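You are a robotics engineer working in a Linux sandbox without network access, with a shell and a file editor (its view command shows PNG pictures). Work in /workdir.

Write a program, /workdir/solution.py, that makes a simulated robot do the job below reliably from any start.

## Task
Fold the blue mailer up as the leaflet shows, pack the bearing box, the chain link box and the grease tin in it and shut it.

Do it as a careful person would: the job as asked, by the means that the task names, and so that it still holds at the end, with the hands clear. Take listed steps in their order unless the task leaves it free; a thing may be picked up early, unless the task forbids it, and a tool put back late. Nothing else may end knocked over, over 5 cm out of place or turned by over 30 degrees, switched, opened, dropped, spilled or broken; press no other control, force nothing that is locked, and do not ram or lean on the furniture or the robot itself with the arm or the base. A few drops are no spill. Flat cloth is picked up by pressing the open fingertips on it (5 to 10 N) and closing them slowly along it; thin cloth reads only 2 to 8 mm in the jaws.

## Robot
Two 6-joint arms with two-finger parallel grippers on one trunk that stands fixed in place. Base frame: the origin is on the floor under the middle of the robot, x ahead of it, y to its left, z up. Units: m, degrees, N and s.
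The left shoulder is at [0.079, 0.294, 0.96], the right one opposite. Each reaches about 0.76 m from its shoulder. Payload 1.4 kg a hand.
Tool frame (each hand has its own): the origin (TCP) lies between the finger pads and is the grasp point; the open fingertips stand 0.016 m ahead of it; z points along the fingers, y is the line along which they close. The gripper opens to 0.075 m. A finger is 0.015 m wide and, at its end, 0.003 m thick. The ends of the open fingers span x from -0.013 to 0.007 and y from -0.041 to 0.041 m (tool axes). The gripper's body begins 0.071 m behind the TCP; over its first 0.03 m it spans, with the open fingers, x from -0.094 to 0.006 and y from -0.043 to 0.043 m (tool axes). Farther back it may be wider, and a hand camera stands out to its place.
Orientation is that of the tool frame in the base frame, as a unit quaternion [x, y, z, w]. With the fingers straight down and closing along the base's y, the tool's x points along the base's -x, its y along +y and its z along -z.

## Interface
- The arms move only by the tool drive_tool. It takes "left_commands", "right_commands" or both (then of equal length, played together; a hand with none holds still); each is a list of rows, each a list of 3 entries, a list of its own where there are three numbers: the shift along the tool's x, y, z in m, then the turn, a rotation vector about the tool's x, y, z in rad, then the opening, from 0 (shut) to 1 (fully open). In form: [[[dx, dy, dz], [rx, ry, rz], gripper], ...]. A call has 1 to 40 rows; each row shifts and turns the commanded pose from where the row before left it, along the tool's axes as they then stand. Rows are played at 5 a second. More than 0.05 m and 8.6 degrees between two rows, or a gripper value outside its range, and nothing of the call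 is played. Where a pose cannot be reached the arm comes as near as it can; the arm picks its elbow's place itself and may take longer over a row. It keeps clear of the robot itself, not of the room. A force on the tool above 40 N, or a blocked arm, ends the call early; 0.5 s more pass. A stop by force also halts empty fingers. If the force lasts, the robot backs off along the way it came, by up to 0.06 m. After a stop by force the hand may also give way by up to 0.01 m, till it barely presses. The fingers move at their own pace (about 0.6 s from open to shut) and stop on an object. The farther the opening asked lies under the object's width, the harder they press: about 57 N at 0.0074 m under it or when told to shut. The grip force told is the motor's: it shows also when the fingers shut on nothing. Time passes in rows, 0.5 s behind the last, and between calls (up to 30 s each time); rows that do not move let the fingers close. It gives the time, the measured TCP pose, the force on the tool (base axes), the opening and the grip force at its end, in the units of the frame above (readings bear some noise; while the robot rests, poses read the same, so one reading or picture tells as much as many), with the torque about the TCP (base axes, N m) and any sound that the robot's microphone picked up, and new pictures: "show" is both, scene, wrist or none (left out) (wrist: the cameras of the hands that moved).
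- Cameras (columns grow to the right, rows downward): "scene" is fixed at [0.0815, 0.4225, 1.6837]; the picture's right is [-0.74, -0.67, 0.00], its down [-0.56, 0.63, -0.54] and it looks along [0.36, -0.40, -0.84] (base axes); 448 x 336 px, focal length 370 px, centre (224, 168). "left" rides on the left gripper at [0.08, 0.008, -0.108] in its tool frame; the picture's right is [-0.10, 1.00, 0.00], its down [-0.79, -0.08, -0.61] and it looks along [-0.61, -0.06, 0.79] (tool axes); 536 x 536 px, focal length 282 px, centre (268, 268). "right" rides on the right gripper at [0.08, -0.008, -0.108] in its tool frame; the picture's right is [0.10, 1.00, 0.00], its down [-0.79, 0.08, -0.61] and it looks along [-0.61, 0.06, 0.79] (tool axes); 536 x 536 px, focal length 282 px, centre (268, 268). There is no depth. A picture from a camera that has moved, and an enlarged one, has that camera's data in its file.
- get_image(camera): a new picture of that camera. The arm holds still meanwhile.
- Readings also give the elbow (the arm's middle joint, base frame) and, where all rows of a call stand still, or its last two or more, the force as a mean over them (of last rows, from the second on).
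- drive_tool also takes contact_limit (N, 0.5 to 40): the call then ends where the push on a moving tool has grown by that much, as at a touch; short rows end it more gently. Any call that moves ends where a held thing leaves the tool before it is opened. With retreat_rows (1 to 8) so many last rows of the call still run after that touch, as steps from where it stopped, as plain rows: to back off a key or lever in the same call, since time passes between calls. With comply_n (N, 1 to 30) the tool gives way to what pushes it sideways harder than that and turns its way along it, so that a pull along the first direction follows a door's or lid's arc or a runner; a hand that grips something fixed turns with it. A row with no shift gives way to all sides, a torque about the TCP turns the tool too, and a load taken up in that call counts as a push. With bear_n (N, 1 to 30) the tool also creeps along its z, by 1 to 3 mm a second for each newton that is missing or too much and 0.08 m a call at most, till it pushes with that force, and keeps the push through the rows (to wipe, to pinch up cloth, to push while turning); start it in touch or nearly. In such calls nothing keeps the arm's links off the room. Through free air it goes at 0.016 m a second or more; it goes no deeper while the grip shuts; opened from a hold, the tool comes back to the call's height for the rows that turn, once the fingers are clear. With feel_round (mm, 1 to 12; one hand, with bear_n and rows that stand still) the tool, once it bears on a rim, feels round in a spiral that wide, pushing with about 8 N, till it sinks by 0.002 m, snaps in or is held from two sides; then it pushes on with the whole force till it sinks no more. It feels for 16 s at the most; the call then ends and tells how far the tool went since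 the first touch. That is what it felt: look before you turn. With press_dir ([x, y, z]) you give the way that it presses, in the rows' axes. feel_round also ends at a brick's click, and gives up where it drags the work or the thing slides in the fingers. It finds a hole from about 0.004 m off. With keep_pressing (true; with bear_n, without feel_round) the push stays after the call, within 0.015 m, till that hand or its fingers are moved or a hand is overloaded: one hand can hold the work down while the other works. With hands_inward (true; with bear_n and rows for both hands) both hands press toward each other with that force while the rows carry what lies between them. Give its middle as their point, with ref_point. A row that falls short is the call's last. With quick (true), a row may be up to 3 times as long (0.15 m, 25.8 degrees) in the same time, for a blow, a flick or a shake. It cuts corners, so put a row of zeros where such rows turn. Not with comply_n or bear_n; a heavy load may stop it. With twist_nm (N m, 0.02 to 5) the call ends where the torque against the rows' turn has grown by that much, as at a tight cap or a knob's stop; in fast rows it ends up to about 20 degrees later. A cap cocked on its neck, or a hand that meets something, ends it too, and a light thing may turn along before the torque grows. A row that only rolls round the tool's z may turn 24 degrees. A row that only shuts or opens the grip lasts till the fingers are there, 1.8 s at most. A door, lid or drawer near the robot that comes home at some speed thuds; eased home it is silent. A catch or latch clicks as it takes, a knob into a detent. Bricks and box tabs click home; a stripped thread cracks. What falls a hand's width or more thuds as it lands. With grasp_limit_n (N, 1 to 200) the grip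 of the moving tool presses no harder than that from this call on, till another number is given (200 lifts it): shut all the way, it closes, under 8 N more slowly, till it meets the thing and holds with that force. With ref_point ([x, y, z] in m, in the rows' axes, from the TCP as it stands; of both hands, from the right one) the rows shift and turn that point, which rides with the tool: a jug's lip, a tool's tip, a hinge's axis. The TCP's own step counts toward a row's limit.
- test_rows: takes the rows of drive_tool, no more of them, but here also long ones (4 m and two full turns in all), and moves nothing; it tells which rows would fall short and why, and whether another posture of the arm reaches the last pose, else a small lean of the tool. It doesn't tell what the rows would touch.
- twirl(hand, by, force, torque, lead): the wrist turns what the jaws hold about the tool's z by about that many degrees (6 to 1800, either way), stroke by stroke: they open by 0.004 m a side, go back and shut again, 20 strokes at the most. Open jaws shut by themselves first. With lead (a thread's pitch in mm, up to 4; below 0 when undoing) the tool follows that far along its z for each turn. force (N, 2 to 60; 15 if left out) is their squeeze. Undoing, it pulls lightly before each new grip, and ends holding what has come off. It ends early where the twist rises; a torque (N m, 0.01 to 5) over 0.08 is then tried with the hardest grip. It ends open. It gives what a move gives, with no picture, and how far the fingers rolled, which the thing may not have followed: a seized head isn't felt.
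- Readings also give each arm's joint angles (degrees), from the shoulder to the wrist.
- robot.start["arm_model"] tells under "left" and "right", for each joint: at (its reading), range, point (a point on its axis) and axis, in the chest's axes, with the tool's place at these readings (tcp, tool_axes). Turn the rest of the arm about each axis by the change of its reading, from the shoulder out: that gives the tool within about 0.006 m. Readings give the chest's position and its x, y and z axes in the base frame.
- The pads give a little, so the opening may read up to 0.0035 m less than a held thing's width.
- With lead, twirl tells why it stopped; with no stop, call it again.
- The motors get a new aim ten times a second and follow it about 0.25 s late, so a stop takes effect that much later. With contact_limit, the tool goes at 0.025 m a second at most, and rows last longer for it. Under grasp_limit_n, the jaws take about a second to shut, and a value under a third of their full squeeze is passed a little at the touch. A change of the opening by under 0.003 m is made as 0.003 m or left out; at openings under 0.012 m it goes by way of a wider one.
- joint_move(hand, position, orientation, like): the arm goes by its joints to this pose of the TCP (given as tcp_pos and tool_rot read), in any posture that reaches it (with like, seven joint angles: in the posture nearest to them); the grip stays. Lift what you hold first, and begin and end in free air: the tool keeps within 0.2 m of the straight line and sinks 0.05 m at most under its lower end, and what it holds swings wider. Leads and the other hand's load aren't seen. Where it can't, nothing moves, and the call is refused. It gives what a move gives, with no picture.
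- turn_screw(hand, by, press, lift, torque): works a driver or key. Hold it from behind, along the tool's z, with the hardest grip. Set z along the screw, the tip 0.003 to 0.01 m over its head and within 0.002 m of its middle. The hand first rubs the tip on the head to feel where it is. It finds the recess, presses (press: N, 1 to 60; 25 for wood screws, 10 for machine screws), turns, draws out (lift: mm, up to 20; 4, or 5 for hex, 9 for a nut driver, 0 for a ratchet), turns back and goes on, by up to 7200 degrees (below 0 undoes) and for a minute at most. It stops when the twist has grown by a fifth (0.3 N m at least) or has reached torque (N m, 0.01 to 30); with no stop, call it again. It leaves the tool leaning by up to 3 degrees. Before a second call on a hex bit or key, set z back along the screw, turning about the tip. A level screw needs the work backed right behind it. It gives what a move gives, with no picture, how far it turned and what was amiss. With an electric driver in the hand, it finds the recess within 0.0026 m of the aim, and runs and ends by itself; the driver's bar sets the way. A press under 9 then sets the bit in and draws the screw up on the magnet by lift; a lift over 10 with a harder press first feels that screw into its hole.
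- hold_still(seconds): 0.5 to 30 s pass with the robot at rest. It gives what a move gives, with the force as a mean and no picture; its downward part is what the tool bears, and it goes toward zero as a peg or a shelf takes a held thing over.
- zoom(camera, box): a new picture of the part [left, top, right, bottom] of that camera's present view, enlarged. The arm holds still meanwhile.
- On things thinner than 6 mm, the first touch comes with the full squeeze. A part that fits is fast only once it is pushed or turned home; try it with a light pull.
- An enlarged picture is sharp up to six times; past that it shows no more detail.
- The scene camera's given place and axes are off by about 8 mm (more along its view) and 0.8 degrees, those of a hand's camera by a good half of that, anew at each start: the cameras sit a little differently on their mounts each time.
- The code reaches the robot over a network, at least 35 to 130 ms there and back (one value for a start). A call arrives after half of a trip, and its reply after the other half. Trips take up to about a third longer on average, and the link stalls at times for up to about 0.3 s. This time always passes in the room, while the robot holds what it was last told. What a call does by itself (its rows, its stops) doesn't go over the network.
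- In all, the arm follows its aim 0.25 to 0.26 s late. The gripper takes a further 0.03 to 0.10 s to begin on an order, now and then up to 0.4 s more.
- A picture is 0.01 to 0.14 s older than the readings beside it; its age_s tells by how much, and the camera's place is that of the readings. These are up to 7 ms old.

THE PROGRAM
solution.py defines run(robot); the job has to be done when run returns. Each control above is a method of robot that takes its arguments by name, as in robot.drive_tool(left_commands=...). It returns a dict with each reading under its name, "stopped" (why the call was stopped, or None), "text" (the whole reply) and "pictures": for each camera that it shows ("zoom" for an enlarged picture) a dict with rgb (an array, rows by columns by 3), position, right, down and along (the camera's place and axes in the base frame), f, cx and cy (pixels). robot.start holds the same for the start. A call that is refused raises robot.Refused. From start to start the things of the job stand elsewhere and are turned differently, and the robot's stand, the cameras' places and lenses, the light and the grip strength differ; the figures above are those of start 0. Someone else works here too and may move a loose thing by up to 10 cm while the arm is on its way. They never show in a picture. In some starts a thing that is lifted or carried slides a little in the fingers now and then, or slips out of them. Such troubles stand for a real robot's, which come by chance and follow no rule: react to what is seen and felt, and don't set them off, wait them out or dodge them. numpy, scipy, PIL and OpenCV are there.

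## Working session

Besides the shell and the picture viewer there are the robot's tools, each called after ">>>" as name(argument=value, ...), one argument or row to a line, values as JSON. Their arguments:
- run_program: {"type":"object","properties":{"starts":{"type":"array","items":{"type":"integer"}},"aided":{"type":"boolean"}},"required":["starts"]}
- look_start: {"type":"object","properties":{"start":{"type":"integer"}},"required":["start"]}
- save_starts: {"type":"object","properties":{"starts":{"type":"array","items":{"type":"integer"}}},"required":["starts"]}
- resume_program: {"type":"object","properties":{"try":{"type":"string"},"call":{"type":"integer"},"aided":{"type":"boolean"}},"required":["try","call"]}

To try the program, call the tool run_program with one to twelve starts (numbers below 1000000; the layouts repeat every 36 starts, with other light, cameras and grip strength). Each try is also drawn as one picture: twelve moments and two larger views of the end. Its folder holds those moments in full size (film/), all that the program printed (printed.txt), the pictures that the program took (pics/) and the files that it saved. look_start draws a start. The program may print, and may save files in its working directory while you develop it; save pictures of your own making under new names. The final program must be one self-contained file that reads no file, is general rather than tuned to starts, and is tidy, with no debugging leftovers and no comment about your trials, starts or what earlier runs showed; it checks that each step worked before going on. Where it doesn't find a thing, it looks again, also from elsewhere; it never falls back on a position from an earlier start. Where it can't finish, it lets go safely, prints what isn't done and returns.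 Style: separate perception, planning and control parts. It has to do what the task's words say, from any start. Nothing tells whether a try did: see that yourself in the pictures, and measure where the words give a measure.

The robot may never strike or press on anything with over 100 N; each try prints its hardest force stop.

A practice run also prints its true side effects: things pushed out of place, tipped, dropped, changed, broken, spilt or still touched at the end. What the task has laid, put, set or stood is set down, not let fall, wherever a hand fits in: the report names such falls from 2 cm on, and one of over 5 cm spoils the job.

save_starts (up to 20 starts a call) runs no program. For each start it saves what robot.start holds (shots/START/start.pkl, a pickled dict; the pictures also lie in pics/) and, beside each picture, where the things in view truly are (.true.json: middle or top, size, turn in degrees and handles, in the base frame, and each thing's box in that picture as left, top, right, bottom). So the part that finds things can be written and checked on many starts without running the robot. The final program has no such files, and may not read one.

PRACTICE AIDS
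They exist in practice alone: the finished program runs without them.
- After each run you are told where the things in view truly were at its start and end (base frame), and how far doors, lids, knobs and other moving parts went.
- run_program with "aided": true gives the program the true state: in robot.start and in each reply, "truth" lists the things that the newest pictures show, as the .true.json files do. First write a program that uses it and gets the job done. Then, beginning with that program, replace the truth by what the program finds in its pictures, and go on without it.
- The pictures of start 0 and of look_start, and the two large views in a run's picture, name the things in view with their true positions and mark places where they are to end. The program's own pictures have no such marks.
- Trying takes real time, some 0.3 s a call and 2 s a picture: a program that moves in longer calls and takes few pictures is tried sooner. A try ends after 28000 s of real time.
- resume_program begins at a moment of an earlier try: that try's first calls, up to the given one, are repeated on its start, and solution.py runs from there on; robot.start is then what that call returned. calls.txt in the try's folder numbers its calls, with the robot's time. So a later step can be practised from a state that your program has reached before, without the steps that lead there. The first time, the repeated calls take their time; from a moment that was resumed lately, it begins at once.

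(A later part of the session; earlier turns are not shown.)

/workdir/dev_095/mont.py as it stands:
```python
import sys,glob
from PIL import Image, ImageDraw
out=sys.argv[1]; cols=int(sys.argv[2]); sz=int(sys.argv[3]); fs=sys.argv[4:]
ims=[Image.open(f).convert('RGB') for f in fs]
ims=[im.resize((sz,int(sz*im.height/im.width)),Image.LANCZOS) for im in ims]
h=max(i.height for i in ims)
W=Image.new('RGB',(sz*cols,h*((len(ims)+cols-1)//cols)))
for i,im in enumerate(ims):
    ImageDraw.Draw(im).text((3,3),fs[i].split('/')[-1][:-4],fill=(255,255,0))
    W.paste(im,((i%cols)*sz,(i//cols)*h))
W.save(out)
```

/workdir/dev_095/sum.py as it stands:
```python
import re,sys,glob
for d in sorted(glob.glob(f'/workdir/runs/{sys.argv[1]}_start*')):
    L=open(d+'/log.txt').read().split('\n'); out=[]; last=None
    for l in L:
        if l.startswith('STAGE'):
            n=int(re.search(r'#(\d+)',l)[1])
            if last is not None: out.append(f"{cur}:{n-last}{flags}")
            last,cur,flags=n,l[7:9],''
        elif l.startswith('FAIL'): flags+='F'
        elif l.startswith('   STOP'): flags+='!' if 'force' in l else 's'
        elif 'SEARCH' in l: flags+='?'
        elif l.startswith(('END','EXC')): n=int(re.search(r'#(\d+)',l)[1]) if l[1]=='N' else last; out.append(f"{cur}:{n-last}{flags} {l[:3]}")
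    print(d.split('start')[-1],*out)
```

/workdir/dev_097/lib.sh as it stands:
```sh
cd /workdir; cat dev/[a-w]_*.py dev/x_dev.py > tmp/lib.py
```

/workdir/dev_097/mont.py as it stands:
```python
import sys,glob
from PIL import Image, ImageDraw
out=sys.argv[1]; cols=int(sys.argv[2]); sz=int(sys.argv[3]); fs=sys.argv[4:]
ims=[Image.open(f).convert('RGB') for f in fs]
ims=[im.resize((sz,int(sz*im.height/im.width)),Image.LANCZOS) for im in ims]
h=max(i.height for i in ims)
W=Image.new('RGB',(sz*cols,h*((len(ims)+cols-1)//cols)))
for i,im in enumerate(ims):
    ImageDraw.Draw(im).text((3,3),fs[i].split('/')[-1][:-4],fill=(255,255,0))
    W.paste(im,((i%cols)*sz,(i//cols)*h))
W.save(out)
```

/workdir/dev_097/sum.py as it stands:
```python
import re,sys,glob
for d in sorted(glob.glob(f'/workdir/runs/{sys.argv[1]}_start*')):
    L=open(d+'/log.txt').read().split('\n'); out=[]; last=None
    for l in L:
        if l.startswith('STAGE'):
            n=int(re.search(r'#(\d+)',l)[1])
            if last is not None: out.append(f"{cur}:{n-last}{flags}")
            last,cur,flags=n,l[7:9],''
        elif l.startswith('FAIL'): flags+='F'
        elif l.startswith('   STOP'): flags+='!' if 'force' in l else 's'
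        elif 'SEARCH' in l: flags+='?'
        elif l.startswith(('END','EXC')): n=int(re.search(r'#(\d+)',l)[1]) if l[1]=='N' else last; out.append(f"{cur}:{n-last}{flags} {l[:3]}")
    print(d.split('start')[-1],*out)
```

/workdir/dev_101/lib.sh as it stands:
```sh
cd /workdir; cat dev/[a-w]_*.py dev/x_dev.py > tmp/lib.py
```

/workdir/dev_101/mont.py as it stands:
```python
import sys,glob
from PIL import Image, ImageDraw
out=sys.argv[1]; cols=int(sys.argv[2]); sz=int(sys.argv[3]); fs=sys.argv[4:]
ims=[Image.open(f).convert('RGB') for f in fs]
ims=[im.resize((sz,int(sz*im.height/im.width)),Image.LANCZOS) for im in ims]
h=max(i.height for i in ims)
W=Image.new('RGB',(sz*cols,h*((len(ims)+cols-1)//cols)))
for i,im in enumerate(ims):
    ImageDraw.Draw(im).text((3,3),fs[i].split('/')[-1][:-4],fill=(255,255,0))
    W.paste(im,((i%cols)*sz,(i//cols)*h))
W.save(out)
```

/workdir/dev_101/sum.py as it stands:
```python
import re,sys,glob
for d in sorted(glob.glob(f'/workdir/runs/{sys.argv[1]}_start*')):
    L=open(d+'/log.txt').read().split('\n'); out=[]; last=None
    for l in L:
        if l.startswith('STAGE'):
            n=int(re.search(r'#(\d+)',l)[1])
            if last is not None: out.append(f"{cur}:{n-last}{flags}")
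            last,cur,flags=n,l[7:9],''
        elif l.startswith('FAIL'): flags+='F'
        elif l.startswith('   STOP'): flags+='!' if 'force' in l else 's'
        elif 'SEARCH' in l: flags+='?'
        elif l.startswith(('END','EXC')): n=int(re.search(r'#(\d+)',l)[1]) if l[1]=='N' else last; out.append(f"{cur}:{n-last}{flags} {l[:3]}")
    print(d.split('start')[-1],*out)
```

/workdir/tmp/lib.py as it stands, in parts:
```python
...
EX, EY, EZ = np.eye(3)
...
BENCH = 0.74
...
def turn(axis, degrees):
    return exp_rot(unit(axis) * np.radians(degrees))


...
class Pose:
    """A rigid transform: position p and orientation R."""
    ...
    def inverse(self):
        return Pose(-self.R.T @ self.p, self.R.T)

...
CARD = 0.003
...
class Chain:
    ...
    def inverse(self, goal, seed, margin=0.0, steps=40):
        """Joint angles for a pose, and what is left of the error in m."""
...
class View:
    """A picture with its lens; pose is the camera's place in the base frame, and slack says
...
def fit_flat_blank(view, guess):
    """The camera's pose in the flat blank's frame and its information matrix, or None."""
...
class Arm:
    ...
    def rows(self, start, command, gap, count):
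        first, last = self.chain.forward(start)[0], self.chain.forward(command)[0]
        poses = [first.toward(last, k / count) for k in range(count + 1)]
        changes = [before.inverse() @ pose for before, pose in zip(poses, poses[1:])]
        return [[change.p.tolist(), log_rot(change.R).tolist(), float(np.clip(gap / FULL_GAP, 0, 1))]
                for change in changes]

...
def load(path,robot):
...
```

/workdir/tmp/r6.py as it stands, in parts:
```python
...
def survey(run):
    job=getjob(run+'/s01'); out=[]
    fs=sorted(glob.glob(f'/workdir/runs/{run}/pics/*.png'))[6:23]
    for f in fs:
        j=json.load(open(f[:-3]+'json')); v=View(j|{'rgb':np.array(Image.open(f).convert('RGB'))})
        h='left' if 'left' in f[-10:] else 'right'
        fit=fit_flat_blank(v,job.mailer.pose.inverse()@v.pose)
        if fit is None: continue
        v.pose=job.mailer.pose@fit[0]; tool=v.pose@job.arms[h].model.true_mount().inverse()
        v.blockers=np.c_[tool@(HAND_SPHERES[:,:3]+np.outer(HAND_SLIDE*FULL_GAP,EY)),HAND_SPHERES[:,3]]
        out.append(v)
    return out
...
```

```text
start 101: the program ran to its end; ended at 1672 s after 580 calls; force stops 0; side effects: none; picture: runs/101_start101/film.png
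truly, at the start (base frame, m): blue mailer middle [0.475, 0.181, 0.741], turned -86.0 degrees; bearing box middle [0.357, -0.168, 0.752], turned 92.0 degrees; blue mailer inside top [0.479, 0.181, 0.743], turned -86.0 degrees; chain link box middle [0.431, -0.171, 0.752], turned 85.0 degrees; grease tin middle [0.503, -0.173, 0.753], turned 88.0 degrees; blue mailer right front ear middle [0.396, 0.061, 0.741], turned to -0.0 degrees (shut 90.0, open 0.0); blue mailer front wall middle [0.388, 0.175, 0.741], turned to 0.0 degrees (shut 90.0, open 0.0); blue mailer left front ear middle [0.382, 0.29, 0.741], turned to -0.0 degrees (shut 90.0, open 0.0); blue mailer right outer wall middle [0.483, 0.056, 0.741], turned to -0.0 degrees (shut 90.0, open 0.0); blue mailer right wall top middle [0.485, 0.021, 0.741], turned to 0.0 degrees (shut 90.0, open 0.0); blue mailer right inner wall middle [0.488, -0.013, 0.741], turned to 0.0 degrees (shut 90.0, open 0.0); spares tray middle [0.431, -0.171, 0.745], turned 88.0 degrees; blue mailer left outer wall middle [0.467, 0.306, 0.741], turned to -0.0 degrees (shut 90.0, open 0.0); blue mailer left wall top middle [0.465, 0.34, 0.741], turned to 0.0 degrees (shut 90.0, open 0.0); blue mailer right back ear middle [0.569, 0.072, 0.741], turned to 0.0 degrees (shut 90.0, open 0.0); blue mailer back wall middle [0.563, 0.187, 0.741], turned to -0.0 degrees (shut 90.0, open 0.0)
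truly, at the end (base frame, m): blue mailer middle [0.366, 0.117, 0.741], turned -113.0 degrees; bearing box middle [0.38, 0.161, 0.751], turned 61.0 degrees; spares tray middle [0.431, -0.171, 0.745], turned 88.0 degrees; blue mailer left wall top middle [0.401, 0.2, 0.805], turned to 82.2 degrees (shut 90.0, open 0.0); blue mailer left front ear middle [0.372, 0.212, 0.772], turned to 89.5 degrees (shut 90.0, open 0.0); blue mailer left lid wing middle [0.395, 0.194, 0.793], turned to 88.8 degrees (shut 90.0, open 0.0); blue mailer left outer wall middle [0.402, 0.203, 0.773], turned to 89.6 degrees (shut 90.0, open 0.0); blue mailer left inner wall middle [0.4, 0.196, 0.774], turned to 97.1 degrees (shut 90.0, open 0.0); blue mailer right lid wing middle [0.328, 0.02, 0.823], turned to -19.1 degrees (shut 90.0, open 0.0); blue mailer tuck flap middle [0.317, 0.137, 0.799], turned to 99.3 degrees (shut 90.0, open 0.0); blue mailer front wall middle [0.313, 0.139, 0.773], turned to 89.3 degrees (shut 90.0, open 0.0); blue mailer lid middle [0.368, 0.116, 0.816], turned to 77.6 degrees (shut 90.0, open 0.0); blue mailer right outer wall middle [0.329, 0.031, 0.773], turned to 89.6 degrees (shut 90.0, open 0.0); mailer leaflet middle [0.677, -0.21, 0.873], turned -90.0 degrees; blue mailer right front ear middle [0.301, 0.046, 0.772], turned to 89.5 degrees (shut 90.0, open 0.0)
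truly, parts that move: blue mailer right front ear turns from 90 (shut) to 0 (open) degrees: -0 at the start, -36.5 to 169.1 on the way, 89.5 at the end; blue mailer front wall turns from 90 (shut) to 0 (open) degrees: 0 at the start, 0 to 151.7 on the way, 89.3 at the end; blue mailer left front ear turns from 90 (shut) to 0 (open) degrees: -0 at the start, -39.5 to 166.7 on the way, 89.5 at the end; blue mailer right outer wall turns from 90 (shut) to 0 (open) degrees: -0 at the start, -3.7 to 90.5 on the way, 89.6 at the end; blue mailer right wall top turns from 90 (shut) to 0 (open) degrees: 0 at the start, -0.6 to 98.9 on the way, 94.8 at the end; blue mailer right inner wall turns from 90 (shut) to 0 (open) degrees: 0 at the start, -0.3 to 109.6 on the way, 84.9 at the end; blue mailer left outer wall turns from 90 (shut) to 0 (open) degrees: -0 at the start, -0 to 90.4 on the way, 89.6 at the end; blue mailer left wall top turns from 90 (shut) to 0 (open) degrees: 0 at the start, -0.1 to 99.5 on the way, 82.2 at the end
```

```bash
cd /workdir; python3 dev/sum.py 101; grep -v "^      #" runs/101_start88/log.txt | cut -c1-220 | head; echo; grep -c resync runs/101_start*/log.txt | sed 's/runs.101_start//; s/.log.txt//' | tr '\n' ' '; sed -n '/^class Calibration/,/^def find_bench_front/p' dev/d_see.py
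```

```text
101 00:41 01:69 02:70 03:28 04:10 05:14 06:31 07:31 08:39 09:69 10:19 11:50 12:26 13:13 14:38 15:32 END
88 00:132FFF END
89 00:40 01:90 02:63 03:40 04:9 05:15 06:42 07:28 08:29 09:369sFF?F END
90 00:40 01:65 02:68 03:28 04:10 05:20 06:26 07:30 08:28 09:56 10:47 11:64 12:40 13:13 14:22 15:17 END
91 00:41 01:67? 02:64 03:28 04:10 05:17 06:27 07:40 08:15 09:44 10:38 11:70 12:32 13:14 14:21 15:20 END
93 00:40 01:80 02:53 03:23 04:8 05:28F 06:26 07:29 08:27 09:106s 10:19 11:50 12:32 13:13 14:21 15:19 END
94 00:40 01:75 02:74F 03:27 04:9 05:16 06:26 07:29 08:28 09:243F 10:40 11:73s 12:21 13:13 14:19 15:17 END
95 00:42 01:88 02:66 03:25 04:10 05:17 06:28 07:29 08:29 09:63s 10:21 11:50 12:46 13:14 14:21 15:15 END
96 00:85F 01:84 02:65 03:31 04:10 05:16 06:34 07:55 08:29 09:39 10:21 11:57 12:41 13:15 14:21 15:21 END
97 00:43 01:169??F 02:59 03:29 04:8 05:16 06:36 07:43 08:28 09:59s 10:21 11:65 12:31 13:15 14:23 15:20 END
98 00:40 01:75 02:61 03:26 04:8 05:15 06:29 07:29 08:16 09:71 10:48 11:50 12:42 13:14 14:22 15:26F END
99 00:40 01:74 02:54 03:37 04:8 05:14 06:30 07:32 08:15 09:77 10:20 11:50 12:30 13:14 14:21 15:19 END
STAGE s00 find the blank #0 t0
  misfits [0.6, 0.5, 0.9, 0.6, 0.6, 0.5, 0.9, 0.4, 0.6, 0.7] tips ['right', 'left'] [0.445 0.154] 3
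FAIL the pictures of the blank do not agree ['run', 'run', 'work', 'attempt', 'calibrate']
free_hands #40
   resync 40 left [ 0.  -0.2  0.  -0.2 -0.1  0.1] 
   resync 41 right [-0.4 -0.5 -0.2  0.3 -0.2 -0.1] 
   resync 82 right [-0.1  1.  -2.7  1.9  0.4  0.2] 
  misfits [0.3, 0.3, 0.7, 0.2, 0.6, 1.0, 0.3, 0.5, 0.3, 0.8] tips ['right', 'left'] [0.446 0.154] 4
FAIL the pictures of the blank do not agree ['run', 'run', 'work', 'attempt', 'calibrate']
free_hands #85

101:2 88:7 89:6 90:1 91:1 93:4 94:7 95:3 96:4 97:7 98:2 99:1 class Calibration:
    """Finds both arms' errors, and the flat blank's place, from hand-camera pictures of it."""

    SCATTER = np.diag([0.0005 ** 2] * 3 + [np.radians(0.2) ** 2] * 3)

    def __init__(self, models, blank):
        self.models, self.blank = models, blank
        self.sightings, self.tips, self.misfits = [], {}, []
        for model in models.values():
            model.errors = ArmModel.PRIOR.copy()

    def add(self, hand, q, way, view):
        """Takes in a picture from this posture; False if the blank does not show in it as expected."""
        fit = fit_flat_blank(view, self.blank.inverse() @ view.pose)
        if fit is None:
            return False
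        camera, info = fit
        lever = np.eye(6)
        lever[:3, 3:] = skew(camera.R @ [0, 0, 0.14])
        covariance = np.linalg.inv(info) + lever @ self.SCATTER @ lever.T
        self.sightings.append((hand, q, way, camera, np.linalg.cholesky(np.linalg.inv(covariance)).T))
        self._solve()
        return True

    def add_fingertips(self, hand, views):
        tips = find_fingertips(views, self.models[hand].mount)
        if tips is not None:
            self.tips[hand] = views[0], tips
            self._solve()

    def is_sound(self):
        """Whether each arm has enough pictures that agree, the newest among them."""
        agreeing = [sighting[0] for sighting, misfit in zip(self.sightings, self.misfits) if misfit < 2.5]
        return min(map(agreeing.count, HANDS)) >= 6 and self.misfits[-1] < 2.5

    def _sighting_rows(self, hand, q, way, camera, whiten):
        model = self.models[hand]
        ours, seen = model.camera(q, way), self.blank @ camera
        rows = np.zeros((6, 63))
        first = 30 * HANDS.index(hand)
        rows[:, first:first + 30] = model.camera_jacobian(q, way)
        rows[:2, 60:62] = -np.eye(2)
        rows[:, 62] = -np.r_[np.cross(EZ, seen.p - self.blank.p), EZ]
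        whiten = whiten @ np.kron(np.eye(2), self.blank.R.T)
        return whiten @ rows, whiten @ np.r_[seen.p - ours.p, log_rot(seen.R @ ours.R.T)]

    def _tip_rows(self, hand):
        view, pixels = self.tips[hand]
        mount = self.models[hand].true_mount()
        local = mount.inverse() @ FINGERTIPS
        rows = np.zeros((4, 63))
        first = 30 * HANDS.index(hand) + 12
        for i, jac in enumerate(view.pixel_jacobian(local)):
            rows[2 * i:2 * i + 2, first:first + 6] = jac @ mount.R.T @ np.c_[skew(FINGERTIPS[i] - mount.p), -np.eye(3)]
        return rows / 0.4, (pixels - view.pixels(local)).ravel() / 0.4

    def _solve(self):
        firmness = np.r_[1 / ArmModel.SPREAD ** 2, 1 / ArmModel.SPREAD ** 2, np.ones(3)]
        for round_ in range(5):
            drift = np.concatenate([ArmModel.PRIOR - self.models[hand].errors for hand in HANDS])
            info, pull = np.diag(firmness), firmness * np.r_[drift, np.zeros(3)]
            blocks = [self._sighting_rows(*sighting) for sighting in self.sightings]
            self.misfits = [np.linalg.norm(miss) / np.sqrt(6) for _, miss in blocks]
            for rows, miss in blocks + [self._tip_rows(hand) for hand in self.tips]:
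                weight = 1.0 if round_ < 2 else 1 / (1 + np.mean(miss ** 2) / 4)
                info += weight * rows.T @ rows
                pull += weight * rows.T @ miss
            step = np.linalg.solve(info, pull)
            for i, hand in enumerate(HANDS):
                self.models[hand].errors += step[30 * i:30 * i + 30]
            self.blank = Pose(self.blank.p + [*step[60:62], 0], exp_rot(step[62] * EZ) @ self.blank.R)


def find_bench_front(views):
```

```bash
cd /workdir; grep misfits runs/101_start88/log.txt runs/101_start96/log.txt | cut -c1-200; ls runs/101_start88/pics/*.png | head -22 | xargs -n1 basename | tr '\n' ' '; sed -n '/^def fit_flat_blank/,/^def find_fingertips/p' dev/d_see.py; python3 dev/mont.py tmp/m.png 6 260 $(ls runs/101_start88/pics/*.png | head -22 | tail -18)
```

```text
runs/101_start88/log.txt:  misfits [0.6, 0.5, 0.9, 0.6, 0.6, 0.5, 0.9, 0.4, 0.6, 0.7] tips ['right', 'left'] [0.445 0.154] 3
runs/101_start88/log.txt:  misfits [0.3, 0.3, 0.7, 0.2, 0.6, 1.0, 0.3, 0.5, 0.3, 0.8] tips ['right', 'left'] [0.446 0.154] 4
runs/101_start88/log.txt:  misfits [0.5, 0.5, 0.5, 1.1, 0.6, 0.9, 0.9, 0.5, 0.8, 0.6, 0.5, 1.2] tips ['right', 'left'] [0.446 0.154] 3
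runs/101_start96/log.txt:  misfits [0.8, 0.7, 0.4, 1.1, 0.6, 0.7, 0.2, 0.2, 0.9, 0.5, 0.8, 0.3, 0.9, 1.1, 0.9, 0.2, 2.7] tips ['right', 'left'] [0.366 0.202] -31
runs/101_start96/log.txt:  misfits [0.8, 0.4, 0.9, 1.3, 0.4, 0.6, 0.7, 0.5, 0.6, 0.8, 0.6, 0.6, 0.4, 0.6, 0.8, 0.4, 1.7] tips ['right', 'left'] [0.366 0.202] -31
000_left.png 000_right.png 000_scene.png 001_scene.png 002_left.png 003_right.png 007_right.png 009_right.png 012_right.png 014_right.png 017_right.png 019_right.png 022_right.png 024_right.png 029_left.png 031_left.png 034_left.png 036_left.png 039_left.png 041_left.png 044_left.png 046_left.png def fit_flat_blank(view, guess):
    """The camera's pose in the flat blank's frame and its information matrix, or None."""
    points, outward = FLAT_RIM
    camera = guess
    for reach in (40, 25, 14, 8, 5, 4, 2.5, 2.5):
        to_camera = camera.inverse()
        local = to_camera @ points
        normal, jac = edge_normals(view, local, np.cross(outward, EZ) @ camera.R, outward @ camera.R)
        offset, found = find_rim(view, view.pixels(local), normal, reach)
        found &= local[:, 2] > 0.03
        if found.sum() < 40:
            return None
        slope = -np.einsum("ni,nij->nj", normal, jac)[found] @ to_camera.R
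        rows = np.c_[slope, np.cross(points[found] - camera.p, slope)]
        step, scale = np.zeros(6), max(0.4, reach / 6)
        for k in range(6):
            weight = 1 / (1 + ((offset[found] - rows @ step) / (scale * (4 if k < 2 else 1))) ** 2)
            info = rows.T @ (rows * weight[:, None])
            step = np.linalg.solve(info + np.diag([1e3] * 3 + [1e2] * 3), rows.T @ (weight * offset[found]))
        camera = Pose(camera.p + step[:3], exp_rot(step[3:]) @ camera.R)
    close = np.abs(offset[found] - rows @ step) < 0.6
    if close.sum() < 60 or close.mean() < 0.75:
        return None
    return camera, info / 0.6 ** 2


def locate_flat_blank(views, height):
    """A rough pose of the flat blank from a search over the whole bench, or None."""
    cell = 0.005
    xs, ys = np.arange(-0.1, 1.1, cell), np.arange(-0.6, 0.9, cell)
    grid = np.stack(np.meshgrid(xs, ys, [height], indexing="ij"), -1)[:, :, 0]
    evidence = np.zeros(grid.shape[:2], "f4")
    for view in views:
        pixels = view.project(grid)
        seen = view.shows(pixels, 1)
        bench = (view.smooth[..., 0] > 1.12 * view.smooth[..., 2] + 2).astype("f4")
        evidence += seen * (sample(view.blue, pixels) - sample(bench, pixels))
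    evidence = np.clip(evidence, -1, 1)
    half, best = 66, (0.0, None)
    for yaw in np.arange(-180, 180, 3.0):
        shape = np.zeros((2 * half + 1,) * 2, "u1")
        for panel in PANELS.values():
            corners = (panel.outline @ turn(EZ, yaw).T)[:, 1::-1] / cell + half
            cv2.fillPoly(shape, [np.round(corners * 16).astype("i4")], 1, shift=4)
        template = 2.0 * shape - cv2.dilate(shape, np.ones((9, 9), "u1"))
        score = cv2.matchTemplate(evidence, template.astype("f4"), cv2.TM_CCORR) / np.abs(template).sum()
        i, j = np.unravel_index(score.argmax(), score.shape)
        if score[i, j] > best[0]:
            best = score[i, j], Pose(grid[i + half, j + half], turn(EZ, yaw))
    return best[1] if best[0] > 0.3 else None


class EdgeSet:
    """The borders between blue and not blue that a view should show of the mailer."""

    def __init__(self, view, camera, mailer, names=PANELS):
        owners = np.array([name for name in names for _ in EDGES[name][0]])
        points = np.vstack([mailer.panels[name] @ EDGES[name][0] for name in names])
        along = np.vstack([EDGES[name][1] @ mailer.panels[name].R.T for name in names])
        local = camera.inverse() @ points
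        keep = (local[:, 2] > 0.04) & view.shows(view.pixels(local)) & ~view.hidden(points)
        owners, points, along, local = owners[keep], points[keep], along[keep], local[keep]
        pixels, jac = view.pixels(local), view.pixel_jacobian(local) @ camera.R.T
        tangent = np.einsum("nij,nj->ni", jac, along)
        length = np.linalg.norm(tangent, axis=1)
        normal = np.c_[tangent[:, 1], -tangent[:, 0]] / (length[:, None] + 1e-9)
        probes = np.vstack([pixels + k * normal for k in (0, -2.2, -0.5, 0.5, 2.2)])
        depth, blue = mailer.cast(camera.p, view.rays(probes) @ camera.R.T)
        depth, blue = depth.reshape(5, -1), blue.reshape(5, -1)
        keep = (depth[0] > local[:, 2] - 0.003) & (length * local[:, 2] > 0.25 * view.f)
        keep &= (blue[1] == blue[2]) & (blue[2] != blue[3]) & (blue[3] == blue[4])
        self.view, self.owners, self.points, self.pixels = view, owners[keep], points[keep], pixels[keep]
        self.normal = normal[keep] * np.where(blue[1][keep], 1, -1)[:, None]
        self.slope = np.einsum("ni,nij->nj", self.normal, jac[keep])

    def search(self, reach):
        """Along each normal, the offset in pixels of the border that the picture shows."""
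        offsets = np.arange(-reach - 1, reach + 1.01, 0.5)
        line = self.pixels[:, None] + offsets[:, None] * self.normal[:, None]
        chroma, blue = sample(self.view.chroma, line), sample(self.view.blue, line)
        drop = chroma[:, :-4] - chroma[:, 4:]
        drop *= (blue[:, :-4] > 0.5) & (chroma[:, 4:] < 0.62 * chroma[:, :-4])
        offsets = offsets[2:-2]
        score = np.sqrt(np.maximum(drop, 0)) * (1 - 0.45 * np.abs(offsets) / reach)
        rows, best = np.arange(len(line)), score.argmax(1)
        around = np.clip(best[:, None] + np.arange(-2, 3), 0, len(offsets) - 1)
        weight = np.maximum(chroma[:, 1:-3] - chroma[:, 3:-1], 0)[rows[:, None], around] ** 2 + 1e-6
        return (weight * offsets[around]).sum(1) / weight.sum(1), drop[rows, best] > 9

    def support(self, reach=2.0):
        offset, found = self.search(reach + 1)
        return found & (np.abs(offset) < reach)


class Sighting:
    """A fit of the mailer to some views: its merit, the share of its edges that show, and
    how unsure, in degrees, each fitted crease and, in m, its place still are."""

    def __init__(self, mailer, edge_sets, doubt, shift):
        self.mailer, self.doubt, self.shift = mailer, doubt, shift
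        self.owners = np.concatenate([edges.owners for edges in edge_sets])
        self.shown = np.concatenate([edges.support() for edges in edge_sets])
        self.merit = self.shown.sum() - 0.5 * np.sum(~self.shown)

    def share(self, name=None):
        """The share of the edges that show, of those that move with this crease or of all."""
        chosen = self.shown[np.isin(self.owners, carried_by(name))] if name else self.shown
        return chosen.sum() / (len(chosen) + 2)

    def is_lost(self):
        return len(self.shown) > 80 and self.share() < 0.3

    def unsure(self, spread):
        """Those of the creases in spread, and the floor, that the pictures leave in doubt."""
        names = [name for name, doubt in self.doubt.items()
                 if spread[name] > 3 and (doubt > 2.5 or self.share(name) < 0.5)]
        return names + ["floor"] * bool(self.share() < 0.55 or self.shift > 0.002)


def pixel_rates(mailer, names, owners, points, slope):
    """How edge points move in the picture as the mailer shifts and turns and these creases bend."""
    rates = [slope[:, 0], slope[:, 1], np.cross(points - mailer.pose.p, slope)[:, 2]]
    for name in names:
        hinges = [mailer.crease(panel) for panel in PANELS if crease_of(panel) == name]
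        rates.append(np.isin(owners, carried_by(name)) * sum(np.cross(points - hinge, slope) @ axis for hinge, axis in hinges))
    return np.transpose(rates)


def fit_mailer(views, guess, spread, shift=0.01, reaches=(24, 14, 8, 5, 3, 3), panels=PANELS):
    """Fits the mailer's place, and the creases named in spread (degrees), to these panels' edges."""
    names = list(spread)
    first = 3 + len(names)
    firmness = 1 / np.r_[shift, shift, 8 * shift, np.radians(list(spread.values())),
                         np.kron([view.slack for view in views], [0.0006] * 3 + [np.radians(0.2)] * 3)] ** 2
    change = np.zeros(len(firmness))

    def state():
        pose = Pose(guess.pose.p + [*change[:2], 0], exp_rot(change[2] * EZ) @ guess.pose.R)
        bends = {name: guess.angles[name] + np.degrees(d) for name, d in zip(names, change[3:])}
        fitted = Mailer(pose, guess.angles | bends)
        cameras = [Pose(view.pose.p + d[:3], exp_rot(d[3:]) @ view.pose.R)
                   for view, d in zip(views, change[first:].reshape(-1, 6))]
        return fitted, [EdgeSet(view, camera, fitted, panels) for view, camera in zip(views, cameras)]

    for reach in reaches:
        mailer, edge_sets = state()
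        rows, misses = [], []
        for k, edges in enumerate(edge_sets):
            offset, found = edges.search(reach)
            points, slope = edges.points[found], edges.slope[found]
            block = np.zeros((len(points), len(change)))
            block[:, :first] = pixel_rates(mailer, names, edges.owners[found], points, slope)
            block[:, first + 6 * k:first + 6 * k + 6] = -np.c_[slope, np.cross(points - edges.view.pose.p, slope)]
            rows.append(block)
            misses.append(offset[found])
        rows, misses = np.vstack(rows), np.concatenate(misses)
        step, scale = np.zeros(len(change)), max(0.7, reach / 5)
        for k in range(7):
            weight = 1 / (1 + ((misses - rows @ step) / (scale * max(1, 4 - k))) ** 2) / (2 * scale) ** 2
            info = rows.T @ (rows * weight[:, None]) + np.diag(firmness)
            step = np.linalg.solve(info, rows.T @ (weight * misses) - firmness * change)
        change += step
    sigma = np.sqrt(np.diag(np.linalg.inv(info)))
    return Sighting(*state(), dict(zip(names, np.degrees(sigma[3:]))), max(*sigma[:2], sigma[2] / 8))


def scan_crease(views, mailer, name, spread):
    """The mailer with this crease at the angle, near the present one, at which its edges show best."""
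    def merit(bent):
        total = -0.7 * ((bent.angles[name] - mailer.angles[name]) / spread) ** 2
        for view in views:
            offset, found = EdgeSet(view, view.pose, bent).search(6)
            total += np.sum(found / (1 + (offset / 3) ** 2) - 0.3)
        return total

    pace = 2.0 if len(carried_by(name)) > 1 else 4.0
    angles = mailer.angles[name] + np.arange(-2.5 * spread, 2.5 * spread + 1, pace)
    return max((mailer.bent({name: angle}) for angle in angles), key=merit)


def track_mailer(views, guess, spread, shift=0.01):
    """Finds the mailer near a guess; the creases with a wide spread are searched one by one."""
    loose = [name for name in CREASES if spread.get(name, 0) > 6]
    steady = [name for name in PANELS if not set(lineage(name)) & set(loose)]
    plain = fit_mailer(views, guess, spread, shift)
    if not loose:
        return plain
    mailer = fit_mailer(views, guess, {n: s for n, s in spread.items() if n in steady}, shift, panels=steady).mailer
    for name in loose:
        mailer = scan_crease(views, mailer, name, spread[name])
    return max(plain, fit_mailer(views, mailer, spread, shift, (8, 5, 3, 3)), key=lambda seen: seen.merit)


def search_mailer(views, guess):
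    """The mailer, shaped as guessed, at the place round about where it covers the most blue."""
    points = guess.pose.inverse() @ guess.cloud()[::13]
    shifts = np.c_[np.mgrid[-0.144:0.15:0.012, -0.144:0.15:0.012].reshape(2, -1).T, np.zeros(625)]
    poses = [Pose(guess.pose.p, turn(EZ, yaw) @ guess.pose.R) for yaw in range(-60, 61, 6)]
    scores = np.zeros((len(poses), len(shifts)))
    for view in views:
        grid = np.mgrid[2:view.size[0]:4, 2:view.size[1]:4].T
        hidden = view.hidden(view.on_plane(grid, BENCH + WALL).reshape(-1, 3)).reshape(grid.shape[:2])
        blue = view.blue[2::4, 2::4]
        evidence = np.pad(cv2.GaussianBlur(blue - (1 - blue) * ~hidden, (0, 0), 1), 1)
        for score, pose in zip(scores, poses):
            score += sample(evidence, view.project(pose @ points + shifts[:, None]) / 4 + 1).sum(1)
    turned, shifted = np.unravel_index(scores.argmax(), scores.shape)
    return guess.placed(poses[turned].shifted(shifts[shifted]))


FINGERTIPS = np.array([[0.0052, -0.039, 0.0158], [0.0052, 0.039, 0.0158]])


def find_fingertips(views, mount):
```

View /workdir/tmp/m.png

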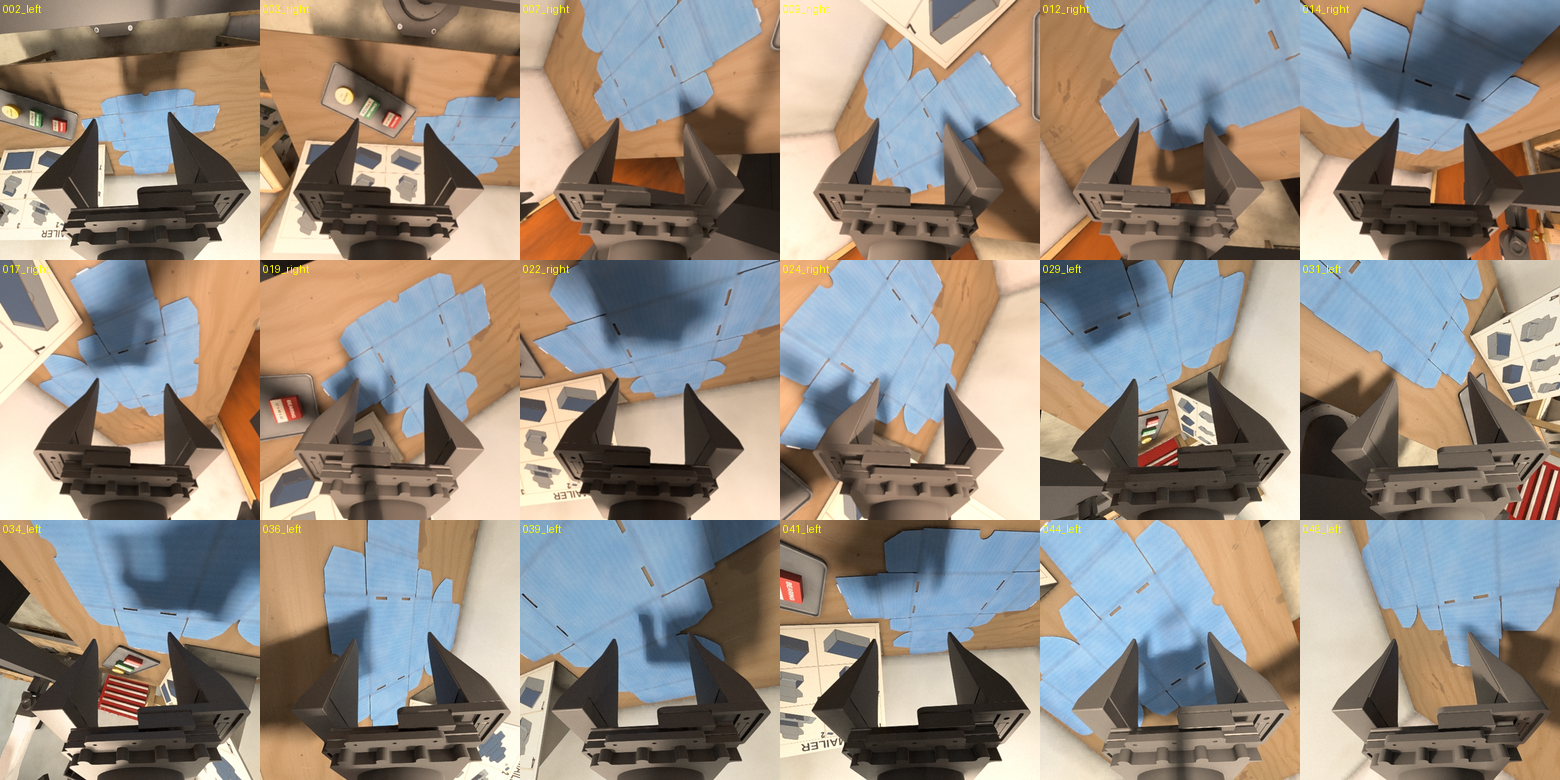

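```bash
cd /workdir; sh dev/lib.sh; sed -n '1,/^def fit_flat_blank/p' dev/d_see.py; cat > tmp/q2.py <<'EOF'
import lib,glob,json,sys,numpy as np,inspect
from lib import *
from PIL import Image
src=inspect.getsource(lib.fit_flat_blank).replace('    if close.sum() < 60','    print(found.sum(),"%.2f"%close.mean(),"med%.2f"%np.median(offset[found]-rows@step),end=" | ")\n    if close.sum() < 60').replace('            return None','            print("lost",reach,end=" | "); return None',1)
exec(src,lib.__dict__)
for run,pose in (('101_start88',(.449,.155,4)),('101_start96',(.378,.203,-31)),('101_start90',(.422,.224,-33))):
    blank=Pose([pose[0]-.004,pose[1],BENCH+CARD/2],turn(EZ,pose[2]))
    for f in sorted(glob.glob(f'/workdir/runs/{run}/pics/*.png'))[6:22]:
        j=json.load(open(f[:-4]+'.json')); j['rgb']=np.array(Image.open(f).convert('RGB'))
        v=View(j); print(f[-12:-4],end=' '); lib.fit_flat_blank(v,blank.inverse()@v.pose)
    print('\n')
EOF
cd tmp; python3 q2.py 2>&1 | tail -12
```

```text
# =============================================================================
# Perception
# =============================================================================

class View:
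    """A picture with its lens; pose is the camera's place in the base frame, and slack says
    how many times less sure that is than for an arm that hangs free."""

    def __init__(self, picture, pose=None, blockers=NO_SPHERES, slack=1):
        self.blockers, self.slack = blockers, slack
        self.rgb = np.asarray(picture["rgb"])
        self.f, self.centre = picture["f"], np.array([picture["cx"], picture["cy"]])
        self.size = np.array(self.rgb.shape[1::-1])
        self.pose = picture_pose(picture) if pose is None else pose
        self.smooth = cv2.GaussianBlur(self.rgb.astype("f4"), (0, 0), 0.7)
        r, g, b = np.moveaxis(self.smooth, -1, 0)
        self.blue = ((b - r > 0.21 * b + 4) & (b > g) & (b > 25)).astype("f4")
        self.chroma = b - r

    def taken_from(self, pose, blockers):
        """The same lens at another place, to work out what it would show."""
        view = copy(self)
        view.pose, view.blockers = pose, blockers
        return view

    def pixels(self, local):
        """Pixels of points given in the camera's frame."""
        return self.centre + self.f * local[..., :2] / np.maximum(local[..., 2:], 1e-3)

    def project(self, points):
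        return self.pixels(self.pose.inverse() @ points)

    def shows(self, pixels, border=4):
        return np.all((pixels > border) & (pixels < self.size - border), -1)

    def rays(self, pixels):
        """Rays through these pixels, in the camera's frame, each one unit deep."""
        pixels = np.asarray(pixels, float)
        return np.concatenate([(pixels - self.centre) / self.f, np.ones(pixels.shape[:-1] + (1,))], -1)

    def hidden(self, points):
        """Whether one of the robot's arms stands before these points."""
        sight = points - self.pose.p
        reach = np.linalg.norm(sight, axis=1)[:, None]
        centres = self.blockers[:, :3] - self.pose.p
        along = (sight / reach) @ centres.T
        aside = (centres ** 2).sum(1) - along ** 2
        return ((along > 0.03) & (along < reach) & (aside < (self.blockers[:, 3] + 0.004) ** 2)).any(1)

    def on_plane(self, pixels, height):
        """Where the rays through these pixels meet the level plane at this height."""
        rays = self.rays(pixels) @ self.pose.R.T
        return self.pose.p + rays * (height - self.pose.p[2]) / np.minimum(rays[..., 2:], -1e-3)

    def pixel_jacobian(self, local):
        """Change of the pixels for a shift of points in the camera's frame."""
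        jac = np.zeros((len(local), 2, 3))
        jac[:, 0, 0] = jac[:, 1, 1] = self.f / local[:, 2]
        jac[:, :, 2] = -self.f * local[:, :2] / local[:, 2:] ** 2
        return jac


def sample(image, pixels):
    return map_coordinates(image, [pixels[..., 1] - 0.5, pixels[..., 0] - 0.5], order=1, mode="nearest")


def edge_normals(view, local, along, outward):
    """Unit normals in the picture of edges given in the camera's frame."""
    jac = view.pixel_jacobian(local)
    tangent = np.einsum("nij,nj->ni", jac, along)
    normal = np.c_[tangent[:, 1], -tangent[:, 0]]
    normal /= np.linalg.norm(normal, axis=1)[:, None] + 1e-9
    return normal * np.sign(np.einsum("ni,nij,nj->n", normal, jac, outward))[:, None], jac


def find_rim(view, pixels, normal, reach):
    """Along each normal, the offset at which blue card gives way to the bench."""
    red, blue = view.smooth[..., 0], view.smooth[..., 2]
    step = 0.25 if reach < 5 else 0.5
    offsets = np.arange(-reach, reach + 0.01, step)
    n = normal[:, None]
    line = pixels[:, None] + offsets[:, None] * n
    if reach >= 5:
        score = sample(view.blue, line - 1.5 * n) - sample(view.blue, line + 1.5 * n)
        score *= sample(red, line + 5 * n) > sample(blue, line + 5 * n) * 0.95
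        score *= 16 * (1 - 0.4 * np.abs(offsets) / reach)
    else:
        score = sample(blue, line - 0.6 * n) - sample(blue, line + 0.6 * n)
    rows, best = np.arange(len(pixels)), score.argmax(1)
    found = (score[rows, best] > 7) & (best > 0) & (best < len(offsets) - 1) & view.shows(pixels)
    offset = offsets[best]
    if reach < 5:
        k = np.clip(best, 1, len(offsets) - 2)
        a, b, c = score[rows, k - 1], score[rows, k], score[rows, k + 1]
        offset = offset + step * np.clip(0.5 * (a - c) / (a - 2 * b + c - 1e-9), -1, 1)
        edge = pixels + offset[:, None] * normal
        found &= sample(view.blue, edge - 2.5 * normal) > 0.9
        found &= sample(red, edge + 2.5 * normal) > 0.85 * sample(blue, edge + 2.5 * normal)
    return offset, found


def fit_flat_blank(view, guess):
07_right lost 4 | 09_right lost 4 | 12_right lost 4 | 14_right lost 4 | 17_right 61 0.95 med0.06 | 19_right 55 0.96 med-0.01 | 22_right 73 0.93 med-0.03 | 24_right lost 2.5 | 029_left 201 0.92 med0.04 | 031_left 152 0.95 med0.02 | 034_left 88 0.93 med0.08 | 036_left 221 0.97 med0.01 | 039_left 144 0.91 med0.01 | 041_left 274 0.96 med0.01 | 044_left 183 0.90 med0.01 | 046_left 168 0.98 med0.01 | 

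07_right 237 0.93 med0.03 | 09_right 211 0.96 med0.01 | 12_right 165 0.92 med0.07 | 14_right 153 0.93 med0.02 | 17_right 195 0.94 med0.04 | 19_right 209 0.95 med0.00 | 22_right 177 0.93 med0.02 | 24_right 172 0.94 med0.01 | 029_left 248 0.96 med-0.01 | 031_left 101 0.95 med0.02 | 034_left 215 0.93 med0.03 | 037_left 211 0.99 med-0.00 | 039_left 163 0.91 med0.02 | 042_left 161 0.94 med0.02 | 044_left 246 0.95 med-0.01 | 047_left 168 0.93 med-0.00 | 

07_right 194 0.97 med-0.01 | 09_right 122 0.97 med-0.01 | 12_right 246 0.97 med0.00 | 14_right 248 0.97 med0.01 | 17_right 226 0.96 med0.01 | 19_right 250 0.96 med-0.03 | 22_right 207 0.98 med0.02 | 24_right 260 0.97 med-0.00 | 029_left 238 0.98 med-0.01 | 031_left 154 0.97 med-0.01 | 034_left 234 0.94 med0.03 | 037_left 229 0.97 med-0.01 | 039_left 236 0.94 med0.01 | 043_left 117 0.95 med-0.04 | 045_left 195 0.93 med0.00 | 048_left 122 0.98 med0.00 | 
```

```bash
cd /workdir; cat > tmp/q3.py <<'EOF'
import lib,glob,json,sys,numpy as np
from lib import *
from PIL import Image
def stats(f):
    j=json.load(open(f[:-4]+'.json')); j['rgb']=np.array(Image.open(f).convert('RGB')); v=View(j); s=v.smooth
    r,g,b=np.moveaxis(s,-1,0)
    card=cv2.erode(((b-r>.08*b+3)&(b>g)&(b>25)).astype('u1'),np.ones((7,7)))>0
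    ring=(cv2.dilate(card.astype('u1'),np.ones((21,21)))>0)&(r>1.15*b)
    k=((b-r)/b)[card]
    return np.median(s[card],0),np.percentile(k,[3,50]),np.median(s[ring],0),v.blue[card].mean()
if __name__=='__main__':
  rows=[]
  for d in sorted(glob.glob('/workdir/runs/*_start*')):
    if d.split('/')[-1][:3] not in ('093','094','095','097','101'): continue
    for cam in ('left','right'):
        fs=sorted(glob.glob(f'{d}/pics/*{cam}.png'))[2:10]
        if len(fs)<8: continue
        S=[stats(f) for f in fs]
        rows.append((np.min([s[1][0] for s in S]),d[-11:],cam,np.median([s[0] for s in S],0).round(),np.median([s[1] for s in S],0).round(2),np.median([s[2] for s in S],0).round(),round(float(np.min([s[3] for s in S])),2)))
  rows.sort(key=lambda r:r[0])
  for r in rows[:8]+rows[len(rows)//2:len(rows)//2+2]+rows[-3:]: print('%.2f'%r[0],*r[1:])
  print(len(rows))
EOF
cd tmp; python3 q3.py 2>&1 | tail -16; grep -n "\.blue\|\.chroma\|\.smooth" ../dev/[a-w]_*.py | grep -v "^../dev/d_see" | cut -c1-170
```

```text
0.10 097_start72 right [119. 172. 243.] [0.14 0.51] [147. 127. 108.] 0.77
0.10 01_start101 right [105. 158. 215.] [0.1  0.51] [128. 115.  95.] 0.6
0.10 097_start72 left [108. 158. 220.] [0.18 0.51] [142. 124. 104.] 0.91
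0.10 094_start35 right [106. 157. 212.] [0.38 0.51] [140. 123.  99.] 0.93
0.10 093_start30 left [ 93. 140. 186.] [0.11 0.52] [124. 109.  89.] 0.75
0.10 094_start30 left [ 92. 140. 186.] [0.11 0.52] [124. 109.  89.] 0.75
0.10 01_start101 left [112. 171. 233.] [0.11 0.52] [142. 127. 105.] 0.56
0.11 094_start30 right [ 92. 137. 186.] [0.33 0.5 ] [122. 105.  86.] 0.92
0.26 101_start94 left [122. 169. 214.] [0.37 0.43] [157. 133. 104.] 0.96
0.26 097_start81 left [141. 196. 251.] [0.32 0.43] [179. 155. 127.] 0.97
0.38 097_start80 left [ 90. 133. 173.] [0.43 0.48] [113.  98.  76.] 0.99
0.39 101_start98 left [114. 157. 206.] [0.4  0.45] [157. 129. 100.] 0.99
0.40 097_start76 left [117. 166. 216.] [0.4  0.46] [147. 127.  98.] 0.98
84
../dev/d_spares.py:3:    r, g, b = np.moveaxis(np.log(view.smooth + 8), -1, 0)
../dev/d_spares.py:50:        inner, outer = (sample(self.view.smooth[..., 2], self.view.project(self.pose(x) @ (rim + k * outward)))
```

```bash
cd /workdir/tmp; cat > q4.py <<'EOF'
from q3 import *
rows=[]
for d in sorted(glob.glob('/workdir/runs/*_start*')):
    if d.split('/')[-1][:3] not in ('093','094','095','097','101'): continue
    for cam in ('left','right'):
        fs=sorted(glob.glob(f'{d}/pics/*{cam}.png'))[2:7]
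        if len(fs)<5: continue
        S=[stats(f) for f in fs]; c=np.median([s[0] for s in S],0); b=np.median([s[2] for s in S],0)
        rows.append(((c[2]-c[0])/c[2],d[-11:],cam,c.round(),b.round(),round((b[2]-b[0])/b[2],2)))
rows.sort(key=lambda r:r[0])
for r in rows[:7]+rows[len(rows)//2:len(rows)//2+1]+rows[-4:]: print('%.2f'%r[0],*r[1:])
f='/workdir/runs/101_start88/pics/007_right.png'; im=np.array(Image.open(f).convert('RGB')); print(im[100,150:200:3].tolist())
EOF
python3 q4.py
```

```text
0.26 101_start88 right [144. 171. 195.] [179. 136.  99.] -0.81
0.34 101_start88 left [135. 172. 204.] [173. 140. 104.] -0.67
0.39 097_start75 left [156. 209. 254.] [197. 164. 131.] -0.5
0.39 097_start82 left [128. 170. 210.] [158. 129.  98.] -0.62
0.40 097_start84 right [122. 161. 203.] [152. 123.  94.] -0.62
0.41 097_start80 right [ 98. 136. 168.] [127. 104.  78.] -0.63
0.42 095_start42 right [124. 162. 215.] [154. 120.  94.] -0.65
0.47 094_start35 left [112. 159. 212.] [156. 131. 102.] -0.52
0.52 01_start101 left [113. 172. 237.] [146. 129. 107.] -0.37
0.53 094_start31 right [107. 161. 227.] [136. 121. 102.] -0.33
0.53 094_start31 left [116. 174. 247.] [153. 138. 118.] -0.29
0.55 093_start27 right [ 87. 137. 195.] [114. 104.  87.] -0.31
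[[150, 177, 202], [152, 180, 203], [147, 176, 201], [148, 177, 202], [152, 180, 203], [150, 176, 201], [144, 165, 190], [151, 174, 198], [151, 170, 192], [150, 171, 194], [155, 180, 202], [154, 178, 201], [154, 178, 201], [156, 179, 202], [159, 181, 204], [151, 177, 200], [147, 176, 202]]
```

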